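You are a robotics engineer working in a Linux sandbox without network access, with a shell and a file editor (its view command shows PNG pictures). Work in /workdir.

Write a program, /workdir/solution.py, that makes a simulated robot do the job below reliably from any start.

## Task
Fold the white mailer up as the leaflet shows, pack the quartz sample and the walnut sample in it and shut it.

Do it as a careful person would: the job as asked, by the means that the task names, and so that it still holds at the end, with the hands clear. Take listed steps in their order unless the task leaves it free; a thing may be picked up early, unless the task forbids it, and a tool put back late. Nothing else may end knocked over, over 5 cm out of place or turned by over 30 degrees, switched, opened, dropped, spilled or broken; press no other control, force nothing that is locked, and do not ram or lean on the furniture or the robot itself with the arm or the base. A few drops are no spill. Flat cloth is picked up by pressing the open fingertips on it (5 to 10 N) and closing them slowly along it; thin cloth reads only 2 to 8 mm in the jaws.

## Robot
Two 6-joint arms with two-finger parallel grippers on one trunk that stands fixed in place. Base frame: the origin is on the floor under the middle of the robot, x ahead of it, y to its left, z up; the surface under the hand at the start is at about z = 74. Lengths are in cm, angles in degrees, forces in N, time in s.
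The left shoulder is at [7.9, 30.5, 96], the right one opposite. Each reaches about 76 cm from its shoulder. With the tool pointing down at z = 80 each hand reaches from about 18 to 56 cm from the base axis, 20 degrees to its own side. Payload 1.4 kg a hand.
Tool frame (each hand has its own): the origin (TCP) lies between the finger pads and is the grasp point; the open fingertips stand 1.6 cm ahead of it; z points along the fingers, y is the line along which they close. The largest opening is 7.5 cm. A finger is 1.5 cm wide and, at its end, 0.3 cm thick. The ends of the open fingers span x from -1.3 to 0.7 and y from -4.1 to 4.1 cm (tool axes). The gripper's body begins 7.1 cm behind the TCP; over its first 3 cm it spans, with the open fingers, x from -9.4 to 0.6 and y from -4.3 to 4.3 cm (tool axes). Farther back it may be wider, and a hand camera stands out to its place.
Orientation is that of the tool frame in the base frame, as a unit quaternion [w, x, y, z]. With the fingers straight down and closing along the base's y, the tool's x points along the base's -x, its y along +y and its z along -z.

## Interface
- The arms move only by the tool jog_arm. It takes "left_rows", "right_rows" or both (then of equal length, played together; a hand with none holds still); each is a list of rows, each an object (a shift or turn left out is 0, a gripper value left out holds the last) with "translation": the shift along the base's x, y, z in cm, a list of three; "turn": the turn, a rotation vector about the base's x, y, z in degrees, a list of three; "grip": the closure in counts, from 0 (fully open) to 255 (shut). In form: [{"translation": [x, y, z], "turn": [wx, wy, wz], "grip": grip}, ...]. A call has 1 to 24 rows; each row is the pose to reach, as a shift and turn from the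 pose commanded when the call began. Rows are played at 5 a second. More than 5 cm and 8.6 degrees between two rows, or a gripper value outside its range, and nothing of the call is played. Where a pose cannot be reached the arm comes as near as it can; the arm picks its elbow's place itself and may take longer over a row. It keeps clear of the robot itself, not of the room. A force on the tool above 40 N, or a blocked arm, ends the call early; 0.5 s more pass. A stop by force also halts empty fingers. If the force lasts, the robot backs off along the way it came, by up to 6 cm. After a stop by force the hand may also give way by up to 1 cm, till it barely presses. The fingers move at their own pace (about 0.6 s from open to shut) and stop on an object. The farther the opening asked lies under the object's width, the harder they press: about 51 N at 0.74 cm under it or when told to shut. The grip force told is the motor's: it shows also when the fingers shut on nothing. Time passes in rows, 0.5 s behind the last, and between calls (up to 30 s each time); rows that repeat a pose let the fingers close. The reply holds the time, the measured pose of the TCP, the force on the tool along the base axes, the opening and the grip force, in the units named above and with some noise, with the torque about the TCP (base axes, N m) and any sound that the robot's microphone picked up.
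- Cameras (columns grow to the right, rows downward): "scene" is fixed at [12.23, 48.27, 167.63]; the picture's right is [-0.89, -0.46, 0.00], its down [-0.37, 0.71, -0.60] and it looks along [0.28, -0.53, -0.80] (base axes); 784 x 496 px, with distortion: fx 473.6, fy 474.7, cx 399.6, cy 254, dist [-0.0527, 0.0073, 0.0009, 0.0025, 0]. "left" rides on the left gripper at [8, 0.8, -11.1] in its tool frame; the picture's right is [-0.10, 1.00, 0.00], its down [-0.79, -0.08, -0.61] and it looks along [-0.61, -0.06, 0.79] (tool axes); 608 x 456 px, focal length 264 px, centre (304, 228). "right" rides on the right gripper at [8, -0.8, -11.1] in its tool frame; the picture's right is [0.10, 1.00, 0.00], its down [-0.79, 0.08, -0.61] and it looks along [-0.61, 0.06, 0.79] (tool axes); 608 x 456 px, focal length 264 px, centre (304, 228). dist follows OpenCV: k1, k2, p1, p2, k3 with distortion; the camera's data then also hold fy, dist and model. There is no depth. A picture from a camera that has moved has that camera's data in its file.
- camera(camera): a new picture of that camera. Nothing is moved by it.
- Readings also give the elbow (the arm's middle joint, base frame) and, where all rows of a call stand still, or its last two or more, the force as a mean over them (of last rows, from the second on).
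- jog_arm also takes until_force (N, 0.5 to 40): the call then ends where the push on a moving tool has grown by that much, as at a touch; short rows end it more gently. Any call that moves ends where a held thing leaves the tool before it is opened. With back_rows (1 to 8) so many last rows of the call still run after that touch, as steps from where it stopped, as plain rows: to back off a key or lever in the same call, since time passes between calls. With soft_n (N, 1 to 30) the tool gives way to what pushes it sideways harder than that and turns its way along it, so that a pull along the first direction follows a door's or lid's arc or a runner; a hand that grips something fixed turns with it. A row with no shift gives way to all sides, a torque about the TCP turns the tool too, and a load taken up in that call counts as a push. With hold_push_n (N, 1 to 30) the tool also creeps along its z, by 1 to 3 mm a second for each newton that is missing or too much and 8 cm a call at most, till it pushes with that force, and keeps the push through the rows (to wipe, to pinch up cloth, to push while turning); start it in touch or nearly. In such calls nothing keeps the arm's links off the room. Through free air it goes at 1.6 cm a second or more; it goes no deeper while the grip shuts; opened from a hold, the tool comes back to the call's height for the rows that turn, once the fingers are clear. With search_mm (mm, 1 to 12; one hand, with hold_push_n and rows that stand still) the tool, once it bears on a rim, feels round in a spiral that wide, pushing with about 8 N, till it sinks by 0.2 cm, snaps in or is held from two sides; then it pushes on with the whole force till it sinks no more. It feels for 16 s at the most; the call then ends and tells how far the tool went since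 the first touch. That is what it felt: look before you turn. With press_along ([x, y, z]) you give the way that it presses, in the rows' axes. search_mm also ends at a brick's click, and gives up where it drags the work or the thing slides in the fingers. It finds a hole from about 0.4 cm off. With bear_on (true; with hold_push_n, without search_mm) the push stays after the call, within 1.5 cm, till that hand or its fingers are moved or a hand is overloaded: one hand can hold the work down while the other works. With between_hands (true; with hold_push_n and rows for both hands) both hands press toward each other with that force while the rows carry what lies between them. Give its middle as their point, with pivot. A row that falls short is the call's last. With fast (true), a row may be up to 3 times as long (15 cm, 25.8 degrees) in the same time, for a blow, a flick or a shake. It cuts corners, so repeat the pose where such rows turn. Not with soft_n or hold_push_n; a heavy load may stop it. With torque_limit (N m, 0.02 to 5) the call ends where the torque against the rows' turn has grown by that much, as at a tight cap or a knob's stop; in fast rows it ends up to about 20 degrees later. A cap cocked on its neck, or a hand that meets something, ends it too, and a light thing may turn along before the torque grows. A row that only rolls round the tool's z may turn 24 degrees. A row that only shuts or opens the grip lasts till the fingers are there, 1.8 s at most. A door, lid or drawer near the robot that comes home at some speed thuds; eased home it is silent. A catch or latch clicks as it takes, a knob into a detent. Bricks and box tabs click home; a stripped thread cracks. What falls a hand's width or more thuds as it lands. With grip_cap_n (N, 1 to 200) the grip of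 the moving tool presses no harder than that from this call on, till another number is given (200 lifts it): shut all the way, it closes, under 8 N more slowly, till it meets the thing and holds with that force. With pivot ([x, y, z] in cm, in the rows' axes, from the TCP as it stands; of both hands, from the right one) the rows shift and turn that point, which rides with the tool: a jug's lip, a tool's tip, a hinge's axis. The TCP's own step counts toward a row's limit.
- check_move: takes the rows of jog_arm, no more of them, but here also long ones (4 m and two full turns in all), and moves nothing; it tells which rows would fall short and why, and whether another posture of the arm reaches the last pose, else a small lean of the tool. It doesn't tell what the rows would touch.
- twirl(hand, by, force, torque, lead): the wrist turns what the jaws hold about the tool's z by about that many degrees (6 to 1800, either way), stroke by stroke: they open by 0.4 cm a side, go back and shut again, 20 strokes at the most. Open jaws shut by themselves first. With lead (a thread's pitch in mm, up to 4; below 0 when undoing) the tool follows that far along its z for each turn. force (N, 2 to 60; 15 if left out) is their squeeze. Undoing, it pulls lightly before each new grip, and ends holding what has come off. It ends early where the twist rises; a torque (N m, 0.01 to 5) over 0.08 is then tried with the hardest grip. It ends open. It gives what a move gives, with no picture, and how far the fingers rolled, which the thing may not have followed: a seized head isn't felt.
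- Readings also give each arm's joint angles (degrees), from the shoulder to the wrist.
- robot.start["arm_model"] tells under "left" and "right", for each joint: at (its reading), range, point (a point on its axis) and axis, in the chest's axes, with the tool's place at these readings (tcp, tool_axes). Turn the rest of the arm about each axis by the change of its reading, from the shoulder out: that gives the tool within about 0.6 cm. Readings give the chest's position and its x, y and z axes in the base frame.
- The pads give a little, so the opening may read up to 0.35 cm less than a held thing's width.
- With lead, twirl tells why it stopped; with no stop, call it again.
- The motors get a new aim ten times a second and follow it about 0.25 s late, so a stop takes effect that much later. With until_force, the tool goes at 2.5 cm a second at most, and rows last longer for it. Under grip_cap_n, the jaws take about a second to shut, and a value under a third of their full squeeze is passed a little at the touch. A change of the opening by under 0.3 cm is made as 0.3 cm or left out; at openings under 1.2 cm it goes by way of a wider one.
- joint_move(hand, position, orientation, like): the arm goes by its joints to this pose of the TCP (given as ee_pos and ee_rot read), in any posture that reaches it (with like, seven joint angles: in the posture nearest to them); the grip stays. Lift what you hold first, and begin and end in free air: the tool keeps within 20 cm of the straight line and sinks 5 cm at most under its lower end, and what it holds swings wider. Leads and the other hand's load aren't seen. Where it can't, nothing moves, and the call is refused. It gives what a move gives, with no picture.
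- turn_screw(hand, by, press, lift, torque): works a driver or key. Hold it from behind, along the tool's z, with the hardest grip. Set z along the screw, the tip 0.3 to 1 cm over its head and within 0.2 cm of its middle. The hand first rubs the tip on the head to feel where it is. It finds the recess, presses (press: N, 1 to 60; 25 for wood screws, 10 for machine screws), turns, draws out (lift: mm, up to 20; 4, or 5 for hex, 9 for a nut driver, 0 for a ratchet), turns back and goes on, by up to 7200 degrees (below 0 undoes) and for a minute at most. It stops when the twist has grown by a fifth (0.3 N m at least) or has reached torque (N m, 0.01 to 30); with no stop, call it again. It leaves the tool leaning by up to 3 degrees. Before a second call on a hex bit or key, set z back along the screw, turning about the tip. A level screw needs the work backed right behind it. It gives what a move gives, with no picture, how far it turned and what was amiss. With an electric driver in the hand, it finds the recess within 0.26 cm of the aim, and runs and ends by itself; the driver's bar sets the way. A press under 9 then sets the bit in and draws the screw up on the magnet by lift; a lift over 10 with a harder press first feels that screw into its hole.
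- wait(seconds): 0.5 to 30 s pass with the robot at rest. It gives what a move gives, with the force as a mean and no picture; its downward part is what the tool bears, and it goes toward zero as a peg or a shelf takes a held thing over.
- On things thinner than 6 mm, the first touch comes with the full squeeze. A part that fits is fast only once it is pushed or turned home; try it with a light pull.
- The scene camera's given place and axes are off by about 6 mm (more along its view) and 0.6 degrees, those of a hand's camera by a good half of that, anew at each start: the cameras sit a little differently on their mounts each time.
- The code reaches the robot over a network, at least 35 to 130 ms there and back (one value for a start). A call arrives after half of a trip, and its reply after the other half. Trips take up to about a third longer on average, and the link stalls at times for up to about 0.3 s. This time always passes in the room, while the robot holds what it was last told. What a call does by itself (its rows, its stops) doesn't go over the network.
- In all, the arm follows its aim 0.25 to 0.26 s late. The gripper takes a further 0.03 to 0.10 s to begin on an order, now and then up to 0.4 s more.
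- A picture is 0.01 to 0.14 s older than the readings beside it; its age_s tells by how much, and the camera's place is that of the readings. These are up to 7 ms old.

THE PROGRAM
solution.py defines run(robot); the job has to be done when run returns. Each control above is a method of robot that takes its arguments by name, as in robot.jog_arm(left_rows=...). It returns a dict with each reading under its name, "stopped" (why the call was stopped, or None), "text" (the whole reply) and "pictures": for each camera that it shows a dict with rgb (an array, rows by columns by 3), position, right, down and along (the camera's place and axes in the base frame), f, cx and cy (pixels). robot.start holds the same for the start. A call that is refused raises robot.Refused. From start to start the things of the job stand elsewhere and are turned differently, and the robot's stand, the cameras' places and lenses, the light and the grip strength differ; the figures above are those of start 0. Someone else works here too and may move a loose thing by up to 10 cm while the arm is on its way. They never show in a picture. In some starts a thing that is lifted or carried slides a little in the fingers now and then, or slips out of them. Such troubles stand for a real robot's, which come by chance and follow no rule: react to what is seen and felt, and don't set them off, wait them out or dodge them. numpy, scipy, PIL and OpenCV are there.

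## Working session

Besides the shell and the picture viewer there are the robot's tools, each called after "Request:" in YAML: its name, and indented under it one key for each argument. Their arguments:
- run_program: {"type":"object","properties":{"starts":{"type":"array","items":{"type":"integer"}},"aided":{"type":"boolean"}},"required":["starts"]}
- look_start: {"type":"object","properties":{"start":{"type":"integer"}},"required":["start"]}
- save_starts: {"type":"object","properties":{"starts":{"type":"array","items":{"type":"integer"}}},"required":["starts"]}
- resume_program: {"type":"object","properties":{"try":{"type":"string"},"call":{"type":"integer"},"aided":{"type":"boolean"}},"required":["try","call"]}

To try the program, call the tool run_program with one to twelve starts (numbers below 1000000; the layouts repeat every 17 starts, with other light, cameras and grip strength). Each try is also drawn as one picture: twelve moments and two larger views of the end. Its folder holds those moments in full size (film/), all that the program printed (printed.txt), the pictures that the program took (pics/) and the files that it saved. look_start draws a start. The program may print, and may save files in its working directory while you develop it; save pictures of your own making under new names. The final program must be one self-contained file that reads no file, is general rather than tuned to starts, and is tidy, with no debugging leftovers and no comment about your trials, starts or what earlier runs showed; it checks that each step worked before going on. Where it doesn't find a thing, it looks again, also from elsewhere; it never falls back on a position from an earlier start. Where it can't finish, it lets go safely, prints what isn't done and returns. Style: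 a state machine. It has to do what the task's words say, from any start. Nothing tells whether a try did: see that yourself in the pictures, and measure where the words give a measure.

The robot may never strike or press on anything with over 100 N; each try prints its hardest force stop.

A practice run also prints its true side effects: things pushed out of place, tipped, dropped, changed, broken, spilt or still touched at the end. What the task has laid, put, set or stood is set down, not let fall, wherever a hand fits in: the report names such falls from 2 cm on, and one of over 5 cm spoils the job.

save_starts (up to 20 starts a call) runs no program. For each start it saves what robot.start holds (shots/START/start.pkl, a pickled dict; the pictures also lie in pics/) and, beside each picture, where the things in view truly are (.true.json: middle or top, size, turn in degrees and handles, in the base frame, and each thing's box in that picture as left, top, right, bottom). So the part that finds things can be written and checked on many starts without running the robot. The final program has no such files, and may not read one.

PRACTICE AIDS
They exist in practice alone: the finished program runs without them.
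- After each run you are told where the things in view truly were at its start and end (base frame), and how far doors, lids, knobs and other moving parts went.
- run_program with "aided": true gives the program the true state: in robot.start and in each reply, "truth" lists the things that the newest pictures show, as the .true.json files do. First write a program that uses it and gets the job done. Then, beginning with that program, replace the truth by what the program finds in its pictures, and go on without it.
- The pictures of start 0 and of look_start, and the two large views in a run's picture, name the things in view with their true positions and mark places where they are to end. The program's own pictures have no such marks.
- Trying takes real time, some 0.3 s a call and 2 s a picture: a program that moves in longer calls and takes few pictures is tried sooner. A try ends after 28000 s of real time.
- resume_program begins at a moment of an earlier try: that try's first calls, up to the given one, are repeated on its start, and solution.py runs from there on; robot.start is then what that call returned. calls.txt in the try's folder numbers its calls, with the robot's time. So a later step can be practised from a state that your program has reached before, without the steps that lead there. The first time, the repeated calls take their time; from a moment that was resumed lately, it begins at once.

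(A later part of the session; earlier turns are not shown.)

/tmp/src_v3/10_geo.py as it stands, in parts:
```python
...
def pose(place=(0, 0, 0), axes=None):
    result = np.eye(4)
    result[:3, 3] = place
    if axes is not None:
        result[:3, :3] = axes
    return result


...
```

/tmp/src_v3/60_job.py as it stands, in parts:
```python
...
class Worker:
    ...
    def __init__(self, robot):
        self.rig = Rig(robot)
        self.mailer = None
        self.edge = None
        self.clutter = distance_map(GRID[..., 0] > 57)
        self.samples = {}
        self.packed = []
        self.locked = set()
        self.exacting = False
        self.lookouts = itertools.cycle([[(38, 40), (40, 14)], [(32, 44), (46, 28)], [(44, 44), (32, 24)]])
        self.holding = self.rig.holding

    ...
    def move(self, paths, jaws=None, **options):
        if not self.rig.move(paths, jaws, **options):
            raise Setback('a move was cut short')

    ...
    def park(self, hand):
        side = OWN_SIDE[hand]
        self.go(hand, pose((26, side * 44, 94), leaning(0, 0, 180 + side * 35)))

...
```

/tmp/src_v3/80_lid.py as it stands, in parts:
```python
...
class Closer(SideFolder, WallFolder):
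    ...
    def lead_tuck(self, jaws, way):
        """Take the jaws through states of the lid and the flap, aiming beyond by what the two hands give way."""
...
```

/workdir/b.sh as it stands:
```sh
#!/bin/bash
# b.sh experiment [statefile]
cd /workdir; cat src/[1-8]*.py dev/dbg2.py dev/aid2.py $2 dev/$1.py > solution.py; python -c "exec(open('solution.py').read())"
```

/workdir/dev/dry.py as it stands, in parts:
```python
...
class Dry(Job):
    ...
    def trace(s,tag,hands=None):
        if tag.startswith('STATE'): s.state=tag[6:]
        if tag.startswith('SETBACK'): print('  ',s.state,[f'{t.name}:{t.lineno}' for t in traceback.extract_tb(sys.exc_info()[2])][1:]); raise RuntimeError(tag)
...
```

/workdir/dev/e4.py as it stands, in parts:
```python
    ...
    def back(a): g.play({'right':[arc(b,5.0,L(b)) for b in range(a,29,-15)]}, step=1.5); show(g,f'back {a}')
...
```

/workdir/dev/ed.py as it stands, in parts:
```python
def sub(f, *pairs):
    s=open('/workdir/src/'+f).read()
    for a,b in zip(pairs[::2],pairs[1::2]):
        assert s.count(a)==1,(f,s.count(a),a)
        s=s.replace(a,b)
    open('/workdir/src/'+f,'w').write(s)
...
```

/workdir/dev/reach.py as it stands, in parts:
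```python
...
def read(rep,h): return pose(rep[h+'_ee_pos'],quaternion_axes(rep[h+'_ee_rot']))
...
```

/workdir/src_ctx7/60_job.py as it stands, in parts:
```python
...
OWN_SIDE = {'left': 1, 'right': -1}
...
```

```bash
cd /workdir && cat src/80_lid.py; for d in runs/071_*; do echo $d; cat $d/printed.txt | cut -c1-150; done | grep -v "^Done" | grep -B1 Setback
```

```text
WING_R, WING_Z = 4.3, 11.6
TUCK, FORK_LEAN = 5.82, 55


class Closer(SideFolder, WallFolder):
    """Creases the tuck flap and the wings, and shuts the lid."""

    def fold_wing(self, side):
        """Push a wing round from behind till it nearly lies on the lid."""
        hand, name, place = WORKER[side], 'wing' + SIDES[side], self.held_box(WORKER[-side])
        at, lean = Stance(place, side), 68

        def push(angle):
            (c, s), gap = cos_sin(angle), np.interp(angle, (0, 150), (0.7, -0.2))
            back = at.axes @ heading(np.interp(angle, (20, 150), (-8, -42))) * cos_sin(lean)[1] + Z * cos_sin(lean)[0]
            axes = axes_from(-back, np.cross(back, Z) * side)
            crease = carry(place.frames()['lid'], (side * WING_X, 11.95 + WING_Z - WALL, 0))
            tip = crease + at.axes @ (WING_R * c + gap * s, -WING_R * s + gap * c, 0)
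            return pose(tip - axes @ TIP, axes)
        start = place.angles[name] - 30
        self.go(hand, push(start), SHUT)
        self.move({hand: [push(angle) for angle in np.linspace(start, 160, 44)]})
        self.rig.wait(6)
        self.trace('held')
        self.move({hand: [push(angle) for angle in np.linspace(160, 70, 12)] + [withdrawn(push(70), 3)]})
        self.mailer = place.folded({name: 88})

    def fold_wings(self):
        for side in (-1, 1):
            name = 'wing' + SIDES[side]
            for _ in range(4):
                if self.mailer.angles[name] > 76:
                    break
                self.face_front(0)
                self.hold(side)
                self.fold_wing(side)
                self.unhold(side)
                self.survey({'lid': (), name: (0, 45, 68)})
            else:
                raise Setback('a wing will not stay in')

    def on_lid(self, panel, radius, lid, tuck=0, gap=0.0):
        """A point outside the lid or the tuck flap, so far from its crease, as crosswise() counts places."""
        frame = self.mailer.level().folded({'lid': lid, 'tuck': tuck}).frames()[panel]
        return self.crosswise().local(carry(frame, PANELS[panel].crease + (0, radius, -CARD / 2 - gap)))

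    def lower_lid(self):
        """Bring the lid down, its wings inside the side walls, while a fingertip stops the front wall."""
        if self.mailer.angles['lid'] > 40:
            return
        self.slide_box(Mailer.lying(max(38.0, self.edge + 8.5), 7, 180))
        at, hand, mate = self.crosswise(), 'right', 'left'
        stop = at.hand((0, -FLOOR_Y, 5.0), (0, -68))

        def push(angle, gap=0.0):
            tip = self.on_lid('lid', np.interp(angle, (0, 40), (10.2, 8.8)), angle, gap=gap)
            return at.hand(tip, (0, np.interp(angle, (0, 90), (58, 20))))
        start = self.mailer.angles['lid']
        self.go(mate, withdrawn(stop, 2), SHUT)
        self.go(hand, push(start, 2.5), SHUT)
        self.confirm()
        self.move({mate: [stop], hand: [push(start, 0.6)]}, step=1)
        self.trace('stopped')
        self.move({hand: [push(angle) for angle in np.linspace(start, 62, 32)]})
        self.trace('lid 62')
        self.move({mate: [withdrawn(stop, 8)]})
        self.move({hand: [push(angle) for angle in np.linspace(62, 90, 12)]})
        self.rig.wait(5)
        self.trace('down')
        self.move({hand: [push(angle) for angle in np.linspace(90, 45, 10)] + [push(45, 2.5)]})
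        self.mailer = self.mailer.folded({'lid': 52})
        self.survey({'lid': (20, 36, 44, 60)})
        if self.mailer.angles['lid'] < 40:
            raise Setback('the lid has not taken its crease')

    def back_up(self):
        """Set two fingertips behind the back wall, unless they are there."""
        at, hand = self.crosswise(), 'right'
        stops = [at.hand((0, FLOOR_Y + 0.35, 5.3), (0, lean), camera) for lean in (72, 62, 50) for camera in (90, -90)]
        if min(apart(stop, self.rig.target[hand])[0] for stop in stops) > 1.2:
            stop = max(stops, key=lambda tool: min(1.5, self.merit(hand, [withdrawn(tool, 2), tool])))
            self.go(hand, withdrawn(stop, 2), 6.0)
            self.confirm()
            self.move({hand: [stop]}, step=1)

    def lead_tuck(self, jaws, way):
        """Take the jaws through states of the lid and the flap, aiming beyond by what the two hands give way."""
        rig, backward, backer, tucker = self.rig, self.crosswise().axes[:, 1], 'right', 'left'
        before = rig.strain(backer)
        for a, b in zip(way, way[1:]):
            give = np.clip((rig.strain(tucker) - rig.strain(backer) + before) @ backward, 0, 1.5) * backward
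            rows = [jaws(*state) for state in np.linspace(a, b, 7)[1:]]
            self.move({tucker: [moved(tool, give) for tool, _ in rows]}, {tucker: [width for _, width in rows]})
            self.trace(str(np.round(b)))

    def crease_tuck(self):
        """Catch the tuck flap's end under the fingers' slanted edges, bend it down and push it toward the hinge."""
        if self.mailer.angles['tuck'] > 45:
            return
        self.back_up()
        at, hand = self.crosswise(), 'left'

        def jaws(lid, tuck, lean):
            return at.hand(self.on_lid('tuck', TUCK, lid, tuck), (0, -lean), -90) @ pose((1.6, 0, 1.05)), 5.0
        start = self.mailer.angles['lid'], self.mailer.angles['tuck'], 0
        self.go(hand, moved(jaws(*start)[0], at.axes @ (0, -2, 2.5)), 5.0)
        self.lead_tuck(jaws, [start, start, (88, 0, 0), (87, 40, 0), (83, 50, 28), (68, 70, 32), (55, 90, 32),
                              (44, 108, 32)])
        self.rig.wait(4)
        self.trace('held')
        rows = [jaws(*state)[0] for state in np.linspace((44, 108, 32), (58, 55, 32), 10)]
        self.move({hand: rows + [moved(rows[-1], at.axes @ (0, -3, 1))]})
        self.mailer = self.mailer.folded({'lid': 50, 'tuck': 62})
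        self.survey({'lid': (42, 58), 'tuck': (0, 25, 45)}, [hand])
        if self.mailer.angles['tuck'] < 45:
            raise Setback('the tuck flap has not taken its crease')

    def tuck_in(self):
        """Push the tuck flap in with one finger, and with the other press its crease down till it is behind the wall."""
        if self.tucked():
            return
        self.back_up()
        at, hand = self.crosswise(), 'left'
        across = np.array([0, *cos_sin(FORK_LEAN)])

        def jaws(lid, tuck, radius, slack):
            lower = self.on_lid('tuck', radius, lid, tuck)
            width = (self.on_lid('tuck', 0, lid, tuck) - lower) @ across + slack
            return at.hand(lower + across * width / 2, (0, -FORK_LEAN)), width
        start = self.mailer.angles['lid'], self.mailer.angles['tuck'], 4.2, 2.0
        tool, width = jaws(*start)
        self.go(hand, withdrawn(tool, 2.5), width)
        self.lead_tuck(jaws, [start, start, (52, 82, 4.2, 2.0), (52, 100, 4.2, 1.8), (50, 110, 4.2, 1.2), (52, 110, 4.2, 0),
                              (60, 109, 3.7, 0), (68, 105, 3.2, 0.1)])
        away = moved(self.rig.target[hand], at.axes @ (across + (0, -2, 0.3)))
        off = [between(self.rig.target[hand], away, share) for share in (0.2, 0.4, 0.6, 0.8, 1)] + [withdrawn(away, 2)]
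        self.move({hand: off}, {hand: self.rig.jaws[hand] + np.array([0.4, 0.8, 1.2, 1.6, 2, 2])})
        self.trace('let go')
        self.mailer = self.mailer.folded({'lid': 70, 'tuck': 103})
        self.survey({'lid': (44, 52, 60, 76, 88), 'tuck': (66, 85)}, [hand])
        if not self.tucked():
            raise Setback('the tuck flap is not behind the front wall')

    def tucked(self):
        """Whether the tuck flap's end is below the front wall's top, and not outside it."""
        _, y, z = self.on_lid('tuck', TUCK, self.mailer.angles['lid'], self.mailer.angles['tuck'])
        return z < WALL and y > -FLOOR_Y - 0.5

    def press_lid(self):
        at, hand = self.crosswise(), 'left'

        def press(angle, gap=0.0):
            return at.hand(self.on_lid('lid', 9.3, angle, gap=gap), (0, -10))
        self.go(hand, press(self.mailer.angles['lid'], 2.5), SHUT)
        self.move({hand: [press(angle) for angle in np.linspace(self.mailer.angles['lid'], 90, 6)]}, step=1)
        self.bear_down(hand, press(90), 15)
        self.rig.wait(6)
        self.trace('pressed')
        self.move({hand: [press(90, 5)]}, step=1)
        self.mailer = self.mailer.folded({'lid': 90, 'tuck': 90})
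        self.survey({'lid': (55, 70, 80), 'tuck': ()})
        if self.mailer.angles['lid'] < 87:
            raise Setback('the lid does not stay shut')



runs/071_start340001
Setback while trying to take hold of the front wall: a move was cut short.
Setback while trying to take hold of the front wall: a move was cut short.
Setback while trying to take hold of the front wall: a move was cut short.
Setback while trying to take hold of the front wall: a move was cut short.
--
runs/071_start340002
Setback while trying to slide the blank to the edge: a move was cut short.
runs/071_start340003
Setback while trying to tuck the flap in: the tuck flap is not behind the front wall.
Setback while trying to shut the lid: the lid does not stay shut.
runs/071_start340004
Setback while trying to tuck the flap in: the tuck flap is not behind the front wall.
Setback while trying to tuck the flap in: the tuck flap is not behind the front wall.
--
runs/071_start340008
Setback while trying to find the things on the bench: the pictures of the blank do not agree.
runs/071_start340009
Setback while trying to move the samples aside: the jaws have missed a sample.
--
runs/071_start340012
Setback while trying to crease the lid: a move was cut short.
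```

```bash
cd /workdir && for d in runs/070_* runs/063_* runs/062_*; do echo "== $d"; awk '/\*tuck_in/{p=1} /\*press_lid/{p=0} p' $d/out.txt | grep -v SAVE | sed 's/\[[-0-9., ]*\] y[-0-9.]* t0//; s/wing[+-]=[0-9?]* //g; s/ o[0-9.]*//g' | grep "\[52\|\[50\|\[60\|\[68\|let go\|SETBACK" | grep -v "\[52 82\|\[52 100" | cut -c1-130 | awk '{printf "%s\n",$0}' | sed 's/^\[[0-9]* t=[0-9]*[ w0-9.]*\]//' | awk -F'|' '{printf "%s;", $1} END{print ""}' | sed 's/  */ /g'; done | cut -c1-420
```

```text
== runs/070_start170001
 [50 110 4 1]: w+=94 lid=56 w-=95? tuck=107 ; [52 110 4 0]: w+=94 lid=55 w-=95? tuck=110 ; [60 109 4 0]: w+=94 lid=64 w-=95? tuck=107 ; [68 105 3 0]: w+=94 lid=71 w-=95? tuck=107 ; let go: w+=94 lid=70 w-=95? tuck=103 ;
== runs/070_start170002
 [50 110 4 1]: tuck=109 lid=54 w+=96 w-=93? ; [52 110 4 0]: tuck=113 lid=54 w+=96 w-=93? ; [60 109 4 0]: tuck=110 lid=63 w+=96 w-=93? ; [68 105 3 0]: tuck=106 lid=72 w+=96 w-=93? ; let go: tuck=103 lid=71 w+=96 w-=93? ;
== runs/070_start170005
 [50 56 4 2]: w-=94? lid=51 tuck=59 w+=95 ; [50 110 4 1]: w-=94? lid=53 tuck=103 w+=95 ; [52 110 4 0]: w-=94? lid=55 tuck=107 w+=95 ; [60 109 4 0]: w-=94? lid=60 tuck=106 w+=95 ; [68 105 3 0]: w-=94? lid=69 tuck=103 w+=95 ; let go: w-=94? lid=69 tuck=103 w+=95 ; seen: w-=94? lid=69 tuck=103 w+=95;
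== runs/070_start170006
 [50 110 4 1]: w+=96 lid=54 tuck=110 w-=93? ; [52 110 4 0]: w+=96 lid=53 tuck=113 w-=93? ; [60 109 4 0]: w+=96 lid=62 tuck=112 w-=93? ; [68 105 3 0]: w+=96 lid=72 tuck=107 w-=93? ; let go: w+=96 lid=70 tuck=103 w-=93? ;
== runs/070_start170010
 [50 110 4 1]: w+=95 lid=55 tuck=107 w-=93? ; [52 110 4 0]: w+=95 lid=54 tuck=112 w-=93? ; [60 109 4 0]: w+=95 lid=63 tuck=108 w-=93? ; [68 105 3 0]: w+=95 lid=72 tuck=105 w-=93? ; let go: w+=95 lid=70 tuck=103 w-=93? ;
== runs/070_start255001
 [50 110 4 1]: w-=94? w+=94? lid=53 tuck=103 ; [52 110 4 0]: w-=94? w+=94? lid=56 tuck=105 ; [60 109 4 0]: w-=94? w+=94? lid=60 tuck=103 ; [68 105 3 0]: w-=94? w+=94? lid=68 tuck=104 ; let go: w-=94? w+=94? lid=68 tuck=104 ;
== runs/070_start255002
 [50 110 4 1]: w+=95 lid=56 tuck=103 w-=93? ; [52 110 4 0]: w+=95 lid=57 tuck=106 w-=93? ; [60 109 4 0]: w+=95 lid=60 tuck=106 w-=93? ; [68 105 3 0]: w+=95 lid=69 tuck=103 w-=93? ; let go: w+=95 lid=69 tuck=103 w-=93? ;
== runs/070_start255003
 [50 110 4 1]: w+=94 lid=58 tuck=103 w-=94? ; [52 110 4 0]: w+=94 lid=57 tuck=108 w-=94? ; [60 109 4 0]: w+=94 lid=65 tuck=105 w-=94? ; [68 105 3 0]: w+=94 lid=73 tuck=102 w-=94? ; let go: w+=94 lid=73 tuck=102 w-=94? ;
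== runs/070_start255010
 [50 110 4 1]: w+=96 lid=57 tuck=106 w-=94? ; [52 110 4 0]: w+=96 lid=56 tuck=110 w-=94? ; [60 109 4 0]: w+=96 lid=64 tuck=108 w-=94? ; [68 105 3 0]: w+=96 lid=73 tuck=102 w-=94? ; let go: w+=96 lid=73 tuck=102 w-=94? ;
== runs/070_start255011
 [50 110 4 1]: w+=96 lid=55 tuck=108 w-=93? ; [52 110 4 0]: w+=96 lid=54 tuck=112 w-=93? ; [60 109 4 0]: w+=96 lid=63 tuck=109 w-=93? ; [68 105 3 0]: w+=96 lid=72 tuck=107 w-=93? ; let go: w+=96 lid=71 tuck=103 w-=93? ;
== runs/070_start255014
 [50 110 4 1]: w-=94? lid=56 tuck=106 w+=95 ; [52 110 4 0]: w-=94? lid=55 tuck=110 w+=95 ; [60 109 4 0]: w-=94? lid=64 tuck=109 w+=95 ; [68 105 3 0]: w-=94? lid=73 tuck=103 w+=95 ; let go: w-=94? lid=72 tuck=102 w+=95 ; seen: w-=94? lid=72 tuck=102 w+=95;
== runs/070_start255015
 [52 62 4 2]: w+=95 w-=92? lid=53 tuck=65 ; [50 110 4 1]: w+=95 w-=92? lid=56 tuck=107 ; [52 110 4 0]: w+=95 w-=92? lid=55 tuck=110 ; [60 109 4 0]: w+=95 w-=92? lid=64 tuck=108 ; [68 105 3 0]: w+=95 w-=92? lid=73 tuck=103 ; let go: w+=95 w-=92? lid=73 tuck=102 ;
== runs/063_start18
 [52 62 4 2]: w+=95 w-=95? lid=53 tuck=64 ; [50 110 4 1]: w+=95 w-=95? lid=56 tuck=106 ; [52 110 4 0]: w+=95 w-=95? lid=53 tuck=111 ; [60 109 4 0]: w+=95 w-=95? lid=63 tuck=109 ; [68 105 3 0]: w+=95 w-=95? lid=71 tuck=104 ; let go: w+=95 w-=95? lid=71 tuck=103 ;
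== runs/063_start20
 [50 110 4 1]: w+=94 lid=56 tuck=104 w-=94? ; [52 110 4 0]: w+=94 lid=55 tuck=108 w-=94? ; [60 109 4 0]: w+=94 lid=65 tuck=105 w-=94? ; [68 105 3 0]: w+=94 lid=73 tuck=103 w-=94? ; let go: w+=94 lid=73 tuck=102 w-=94? ;
== runs/063_start22

== runs/063_start23
 [50 110 4 1]: w+=96? lid=56 tuck=106 w-=94 ; [52 110 4 0]: w+=96? lid=55 tuck=107 w-=94 ; [60 109 4 0]: w+=96? lid=62 tuck=106 w-=94 ; [68 105 3 0]: w+=96? lid=71 tuck=104 w-=94 ; let go: w+=96? lid=71 tuck=103 w-=94 ;
== runs/063_start24

== runs/063_start26
 [50 110 4 1]: w-=92? lid=55 tuck=102 w+=92 ; [52 110 4 0]: w-=92? lid=56 tuck=105 w+=92 ; [60 109 4 0]: w-=92? lid=60 tuck=103 w+=92 ; [68 105 3 0]: w-=92? lid=66 tuck=104 w+=92 ; let go: w-=92? lid=66 tuck=104 w+=92 ;
== runs/063_start28
 [50 110 4 1]: w+=92 lid=55 tuck=105 w-=89 ; [52 110 4 0]: w+=92 lid=55 tuck=107 w-=89 ; [60 109 4 0]: w+=92 lid=59 tuck=106 w-=89 ; [68 105 3 0]: w+=92 lid=68 tuck=104 w-=89 ; let go: w+=92 lid=69 tuck=104 w-=89 ;
== runs/063_start29
 [50 110 4 1]: w-=94? lid=52 tuck=110 w+=94 ; [52 110 4 0]: w-=94? lid=54 tuck=114 w+=94 ; [60 109 4 0]: w-=94? lid=62 tuck=112 w+=94 ; [68 105 3 0]: w-=94? lid=71 tuck=109 w+=94 ; let go: w-=94? lid=69 tuck=104 w+=94 ; [80 90 4 2]: w-=94? lid=79 tuck=98 w+=94 ; [50 110 4 1]: w-=94? lid=79 tuck=98 w+=94 ; [52 110 4 0]: w-=94? lid=79 tuck=98 w+=94 ; [60 109 4 0]: w-=94? lid=79 tuck=98 w+=94 ; [68 105 3 0]: w-=94? lid=
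== runs/062_start17
 [53 63 4 2]: w-=94? tuck=65 lid=53 w+=96 ; [50 110 4 1]: w-=94? tuck=108 lid=55 w+=96 ; [52 110 4 0]: w-=94? tuck=113 lid=54 w+=96 ; [60 109 4 0]: w-=94? tuck=110 lid=63 w+=96 ; [68 105 3 0]: w-=94? tuck=105 lid=72 w+=96 ; let go: w-=94? tuck=103 lid=71 w+=96 ;
== runs/062_start25
 [52 63 4 2]: w+=95? lid=53 w-=95? tuck=66 ; [50 110 4 1]: w+=95? lid=56 w-=95? tuck=104 ; [52 110 4 0]: w+=95? lid=55 w-=95? tuck=108 ; [60 109 4 0]: w+=95? lid=64 w-=95? tuck=106 ; [68 105 3 0]: w+=95? lid=71 w-=95? tuck=103 ; let go: w+=95? lid=71 w-=95? tuck=103 ; *SETBACK the tuck flap is not behind the front wall: w+=95? lid=71 w-=95? tuck=103 ;
== runs/062_start30
 [50 110 4 1]: w-=93? lid=55 tuck=107 w+=95? ; [52 110 4 0]: w-=93? lid=52 tuck=110 w+=95? ; [60 109 4 0]: w-=93? lid=60 tuck=109 w+=95? ; [68 105 3 0]: w-=93? lid=70 tuck=106 w+=95? ; let go: w-=93? lid=69 tuck=103 w+=95? ;
== runs/062_start36
 [50 110 4 1]: tuck=110 lid=54 w+=95? w-=95? ; [52 110 4 0]: tuck=112 lid=53 w+=95? w-=95? ; [60 109 4 0]: tuck=109 lid=62 w+=95? w-=95? ; [68 105 3 0]: tuck=107 lid=71 w+=95? w-=95? ; let go: tuck=104 lid=69 w+=95? w-=95? ; *SETBACK the tuck flap is not behind the front wall: tuck=104 lid=69 w+=95? w-=95? ; seen: ? tuck=104 lid=69 w+=95 w-=95?; *lower_lid: ? tuck=104 lid=69 w+=95 w-=95?; *crease_tuck: ? tuck=104 lid
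```

```bash
cd /workdir && tail -5 runs/071_start340004/calls.txt; ls runs/071_start340004/pics | grep png | tail -50 | tr '\n' ' '; echo; ls runs/071_start340003/pics | grep png | tail -50 | tr '\n' ' '; cat dev/mont.py
```

```text
683 1501.9 s camera
684 1502.0 s camera
685 1509.2 s jog_arm
686 1511.3 s jog_arm
687 1516.0 s jog_arm
573_right.png 574_scene.png 576_left.png 577_right.png 578_scene.png 586_left.png 587_right.png 588_scene.png 591_left.png 592_right.png 593_scene.png 601_left.png 602_right.png 603_scene.png 606_left.png 607_right.png 608_scene.png 618_left.png 619_right.png 620_scene.png 622_left.png 623_right.png 624_scene.png 637_left.png 638_right.png 639_scene.png 650_left.png 651_right.png 652_scene.png 660_left.png 661_right.png 662_scene.png 664_left.png 665_right.png 666_scene.png 678_left.png 679_right.png 680_scene.png 688_left.png 689_right.png 690_scene.png 692_left.png 693_right.png 694_scene.png 706_left.png 707_right.png 708_scene.png 722_left.png 723_right.png 724_scene.png 
484_right.png 485_scene.png 503_left.png 504_right.png 505_scene.png 507_left.png 508_right.png 509_scene.png 527_left.png 528_right.png 529_scene.png 531_left.png 532_right.png 533_scene.png 541_left.png 542_right.png 543_scene.png 546_left.png 547_right.png 548_scene.png 556_left.png 557_right.png 558_scene.png 561_left.png 562_right.png 563_scene.png 573_left.png 574_right.png 575_scene.png 577_left.png 578_right.png 579_scene.png 592_left.png 593_right.png 594_scene.png 605_left.png 606_right.png 607_scene.png 615_left.png 616_right.png 617_scene.png 631_left.png 632_right.png 633_scene.png 639_left.png 640_right.png 641_scene.png 655_left.png 656_right.png 657_scene.png import sys
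from PIL import Image, ImageDraw
out,cols,scale=sys.argv[1],int(sys.argv[2]),float(sys.argv[3]); fs=sys.argv[4:]
ims=[Image.open(f).convert('RGB') for f in fs]
ims=[i.resize((int(i.width*scale),int(i.height*scale)),Image.LANCZOS) for i in ims]
w=max(i.width for i in ims);h=max(i.height for i in ims)
M=Image.new('RGB',(w*cols,h*((len(ims)+cols-1)//cols)))
for j,im in enumerate(ims):
    ImageDraw.Draw(im).text((4,4),fs[j].split('/')[-1],fill=(255,0,0)); M.paste(im,((j%cols)*w,(j//cols)*h))
M.save(out)
```

```bash
cd /workdir && a=runs/071_start340004/pics; b=runs/071_start340003/pics; python dev/mont.py pics/tuck071.png 4 0.6 $a/606_left.png $a/618_left.png $a/622_left.png $a/637_left.png $a/650_left.png $a/678_left.png $a/706_left.png $a/722_left.png $b/577_left.png $b/592_left.png $b/605_left.png $b/615_left.png $b/631_left.png $b/639_left.png $b/655_left.png; python dev/mont.py pics/tuck071r.png 4 0.6 $a/607_right.png $a/619_right.png $a/623_right.png $a/638_right.png $a/651_right.png $a/679_right.png $a/707_right.png $a/723_right.png $b/578_right.png $b/593_right.png $b/606_right.png $b/616_right.png $b/632_right.png $b/640_right.png $b/656_right.png
```

```text
(no output)
```

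View /workdir/pics/tuck071.png

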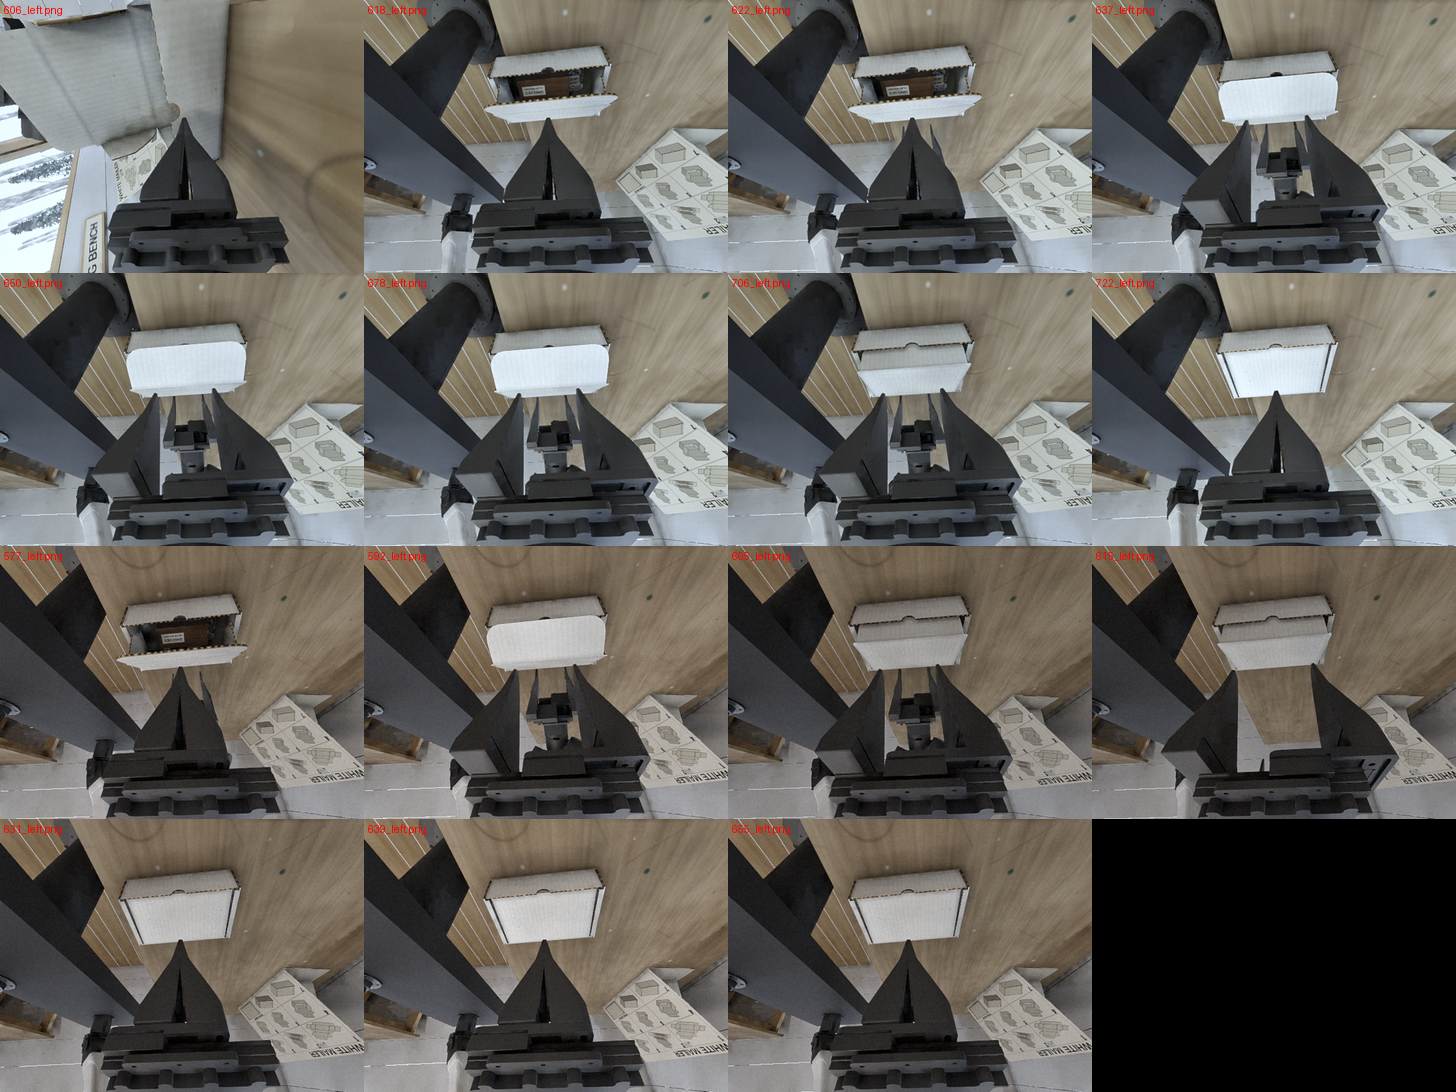

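```bash
cd /workdir && a=runs/071_start340012; ls $a/pics | grep left.png | tail -14 | tr '\n' ' '; echo; tail -120 $a/calls.txt | awk '{printf "%s:%s:%s ", $1,$2,substr($4,1,3)}'; echo; for d in runs/070_*; do awk '/\*lower_lid/{p=1} /\*crease_tuck/{p=0} p' $d/out.txt | grep "stopped:\|lid 62\|down:" | sed 's/^.*\] \(stopped\|lid 62\|down\):[^|]*|/\1/; s/ o[0-9.]*//g' | tr '\n' ' '; echo; done
```

```text
541_left.png 560_left.png 564_left.png 574_left.png 579_left.png 592_left.png 596_left.png 606_left.png 611_left.png 624_left.png 628_left.png 643_left.png 656_left.png 669_left.png 
513:1122.5:jog 514:1123.8:jog 515:1127.5:jog 516:1132.9:jog 517:1135.7:jog 518:1135.7:cam 519:1135.8:cam 520:1135.9:cam 521:1143.3:jog 522:1143.4:cam 523:1143.5:cam 524:1143.6:cam 525:1145.5:jog 526:1147.0:jog 527:1150.2:jog 528:1151.6:jog 529:1153.0:jog 530:1156.0:jog 531:1159.1:jog 532:1159.1:cam 533:1159.2:cam 534:1159.3:cam 535:1168.8:jog 536:1170.4:jog 537:1170.4:cam 538:1170.5:cam 539:1170.6:cam 540:1172.5:jog 541:1174.1:jog 542:1178.9:jog 543:1180.2:jog 544:1181.0:jog 545:1182.6:jog 546:1183.4:jog 547:1185.0:jog 548:1189.2:jog 549:1191.4:jog 550:1191.5:cam 551:1191.6:cam 552:1191.7:cam 553:1203.0:jog 554:1203.1:cam 555:1203.2:cam 556:1203.2:cam 557:1205.2:jog 558:1206.7:jog 559:1211.5:jog 560:1213.3:jog 561:1214.7:jog 562:1218.9:jog 563:1220.1:jog 564:1220.2:cam 565:1220.3:cam 566:1220.4:cam 567:1227.0:jog 568:1231.9:jog 569:1232.0:cam 570:1232.0:cam 571:1232.1:cam 572:1233.4:jog 573:1238.6:jog 574:1241.2:jog 575:1242.4:jog 576:1245.4:jog 577:1250.9:wai 578:1253.7:jog 579:1259.0:jog 580:1259.9:jog 581:1264.2:jog 582:1264.3:cam 583:1264.4:cam 584:1264.5:cam 585:1270.5:jog 586:1270.5:cam 587:1270.7:cam 588:1270.7:cam 589:1272.0:jog 590:1273.4:jog 591:1275.4:jog 592:1277.3:jog 593:1279.1:jog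 594:1280.9:jog 595:1282.7:jog 596:1284.4:jog 597:1286.2:jog 598:1290.8:wai 599:1293.8:jog 600:1296.0:jog 601:1296.1:cam 602:1296.2:cam 603:1296.3:cam 604:1303.5:jog 605:1305.2:jog 606:1307.0:jog 607:1309.3:jog 608:1311.3:jog 609:1313.1:jog 610:1314.9:jog 611:1316.7:jog 612:1318.4:jog 613:1323.1:jog 614:1323.2:cam 615:1323.3:cam 616:1323.4:cam 617:1330.1:jog 618:1332.2:jog 619:1333.4:jog 620:1334.6:jog 621:1335.8:jog 622:1336.9:jog 623:1343.5:wai 624:1345.3:jog 625:1349.5:jog 626:1354.1:jog 627:1354.2:cam 628:1354.3:cam 629:1354.4:cam 630:1361.7:jog 631:1363.6:jog 632:1368.5:jog 
stopped l s[-0 -0.1 -0.1] F[-1 1 1] | r s[0.2 0.1 -0.1] F[-0 -0 1] lid 62 l s[0 -0 -0.1] F[0 0 2] | r s[0.1 0 -0.2] F[-4 -4 2] down l s[-0.2 0.2 -0.1] F[-0 -0 0] | r s[0 -0.1 -0.2] F[-0 -1 2] 
stopped l s[0.1 -0 0.1] F[0 2 2] | r s[0.2 -0 -0.1] F[-2 -1 0] lid 62 l s[0.1 -0 0.2] F[-1 0 0] | r s[0.1 -0.1 -0.3] F[-4 -4 1] down l s[-0 0.1 -0.1] F[-1 -1 2] | r s[0.1 -0.2 -0.4] F[-2 -2 2] 
stopped l s[-0 0 0] F[-0 2 1] | r s[0.2 0.1 -0.2] F[-3 -0 0] lid 62 l s[-0 0 0.1] F[0 1 1] | r s[0 -0.1 -0.4] F[-3 -4 1] down l s[-0.1 0.2 -0.1] F[-1 -1 0] | r s[-0 -0.4 -0.5] F[-1 -1 1] 
stopped l s[-0.1 -0.1 -0.1] F[-0 1 2] | r s[0.2 0.1 -0] F[-3 -1 1] lid 62 l s[-0.1 -0.1 -0.1] F[-0 1 1] | r s[0 -0 -0.2] F[-0 -2 2] down l s[-0.1 -0.1 -0.1] F[0 -1 0] | r s[0 -0.2 -0.3] F[-2 -2 1] 
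stopped l s[-0 -0.1 0.1] F[-2 -0 1] | r s[0.1 0 -0] F[0 0 1] lid 62 l s[-0.1 -0.1 0.1] F[-1 0 0] | r s[0.1 -0.1 -0.3] F[-1 -1 2] down l s[-0.1 -0 -0.1] F[-1 -1 0] | r s[0 -0.2 -0.4] F[-2 -2 2] 
stopped l s[0 -0 0.1] F[1 0 -1] | r s[0.3 -0 -0.2] F[-2 -0 0] lid 62 l s[0.1 -0.1 0.2] F[1 1 -1] | r s[0.1 -0 -0.2] F[-4 -4 2] down l s[0 0.1 -0] F[-1 -1 1] | r s[0.1 -0.2 -0.4] F[-1 -2 2] 
stopped l s[-0 0 0.2] F[1 1 -1] | r s[0.2 0 0] F[-2 -1 0] lid 62 l s[-0 -0 0.2] F[1 1 -1] | r s[0.1 -0.1 -0.3] F[-4 -4 2] down l s[0.2 -0.1 0] F[-0 -1 2] | r s[0.1 -0.2 -0.4] F[-1 -2 2] 
stopped l s[0.1 -0 0.4] F[1 2 -2] | r s[0.2 -0 -0.2] F[-1 -0 0] lid 62 l s[0.1 -0 0.4] F[0 1 -1] | r s[0 -0.1 -0.4] F[1 1 2] down l s[0.1 0 -0] F[-2 -1 1] | r s[0 -0.3 -0.4] F[-2 -2 3] 
stopped l s[-0 -0.1 0.1] F[0 1 0] | r s[0.3 -0 -0.1] F[-2 -1 1] lid 62 l s[0 -0.1 0.1] F[-0 2 1] | r s[0.2 -0.2 -0.4] F[-3 -3 2] down l s[-0.1 0 -0.2] F[-2 -1 1] | r s[0.2 -0.3 -0.3] F[-3 -2 2] 
stopped l s[0.1 -0.1 0.1] F[2 2 -0] | r s[0.1 -0 -0.1] F[-2 -1 0] lid 62 l s[0.1 -0.1 0.1] F[0 1 -1] | r s[-0 -0.2 -0.4] F[-2 -4 3] down l s[-0 -0.1 -0.2] F[-1 -1 1] | r s[-0.1 -0.4 -0.4] F[-2 -3 2] 
stopped l s[0.1 -0.2 0.1] F[0 2 2] | r s[0.1 -0.1 -0.1] F[-3 -2 1] lid 62 l s[0.1 -0.2 0.2] F[-1 -0 2] | r s[0 -0.1 -0.4] F[-4 -4 2] down l s[0 -0.1 0.1] F[-1 -1 1] | r s[0 -0.3 -0.4] F[-1 -2 2] 
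stopped l s[-0 -0.1 0] F[0 1 1] | r s[0.2 -0.1 -0.1] F[-4 -2 0] lid 62 l s[0 -0.1 0.1] F[-0 1 -0] | r s[0.2 -0.2 -0.4] F[-2 -3 0] down l s[-0 -0 -0] F[0 1 0] | r s[0.1 -0.4 -0.4] F[-0 0 3] 
```

```bash
cd /workdir && a=runs/071_start340012/pics; python dev/mont.py pics/a.png 4 0.62 $a/541_left.png $a/542_right.png $a/560_left.png $a/561_right.png $a/574_left.png $a/575_right.png $a/576_scene.png $a/592_left.png $a/593_right.png $a/606_left.png $a/607_right.png $a/608_scene.png; ls $a | grep png | tail -45 | tr '\n' ' '
```

```text
537_left.png 538_right.png 539_scene.png 541_left.png 542_right.png 543_scene.png 560_left.png 561_right.png 562_scene.png 564_left.png 565_right.png 566_scene.png 574_left.png 575_right.png 576_scene.png 579_left.png 580_right.png 581_scene.png 592_left.png 593_right.png 594_scene.png 596_left.png 597_right.png 598_scene.png 606_left.png 607_right.png 608_scene.png 611_left.png 612_right.png 613_scene.png 624_left.png 625_right.png 626_scene.png 628_left.png 629_right.png 630_scene.png 643_left.png 644_right.png 645_scene.png 656_left.png 657_right.png 658_scene.png 669_left.png 670_right.png 671_scene.png 
```

View /workdir/pics/a.png

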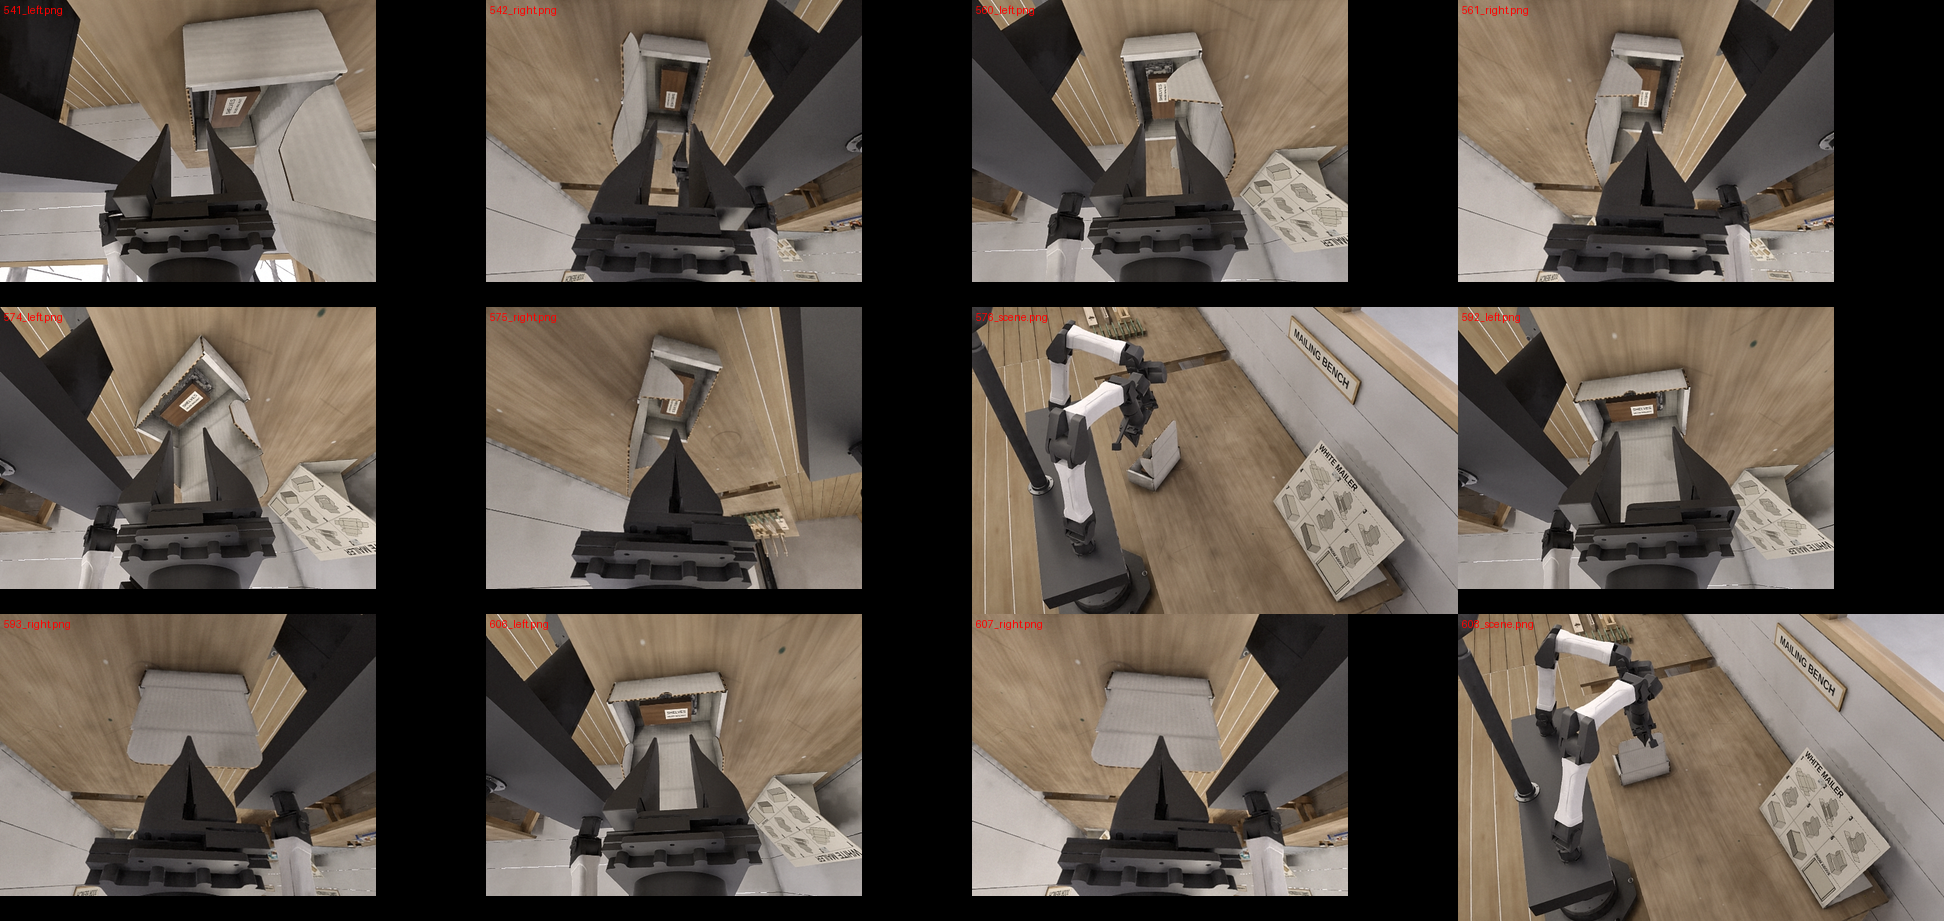

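```bash
cd /workdir && python - <<'EOF'
exec(open('dev/ed.py').read())
sub('60_job.py',"""        self.exacting = False
""","""        self.exacting = False
        self.overbends = iter((2.5, 5.5, 8))
""")
sub('80_lid.py',
"""        self.lead_tuck(jaws, [start, start, (52, 82, 4.2, 2.0), (52, 100, 4.2, 1.8), (50, 110, 4.2, 1.2), (52, 110, 4.2, 0),
                              (60, 109, 3.7, 0), (68, 105, 3.2, 0.1)])
""","""        more = next(self.overbends, 5.5)
        self.lead_tuck(jaws, [start, start, (52, 82, 4.2, 2.0), (52, 100, 4.2, 1.8), (50, 110 + more, 4.2, 1.2),
                              (52, 110 + more, 4.2, 0), (60, 109 + more, 3.7, 0), (68, 105, 3.2, 0.1)])
""")
EOF
cat > /tmp/s.txt <<'EOF'
MAXSB=3
UNTIL='raise_back'
def hook(J):
    clear=J.clear_samples
    def test():
        rig=J.rig
        for hand,far in (('left',(10,40,84)),('right',(30,-85,100))):
            J.park(hand); J.trace('*parked',[hand]); back=rig.target[hand]
            way=[pose((26,OWN_SIDE[hand]*44,94),back[:3,:3]),pose((30,OWN_SIDE[hand]*40,84) if hand=='left' else (30,-60,100),back[:3,:3]),pose(far,back[:3,:3])]
            ok=rig.move({hand:way},step=2.5); J.trace(f'*short {ok}',[hand])
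            rig.move({hand:[way[1],back]},step=2,rest=2); J.park(hand); J.trace('*parked again',[hand])
        J.clear_samples=clear; clear()
    if abs(J.rig.robot.start['left_ee_pos'][0]*100)%3<1: J.clear_samples=test
EOF
./b.sh c18 /tmp/s.txt
```

```text
(no output)
```

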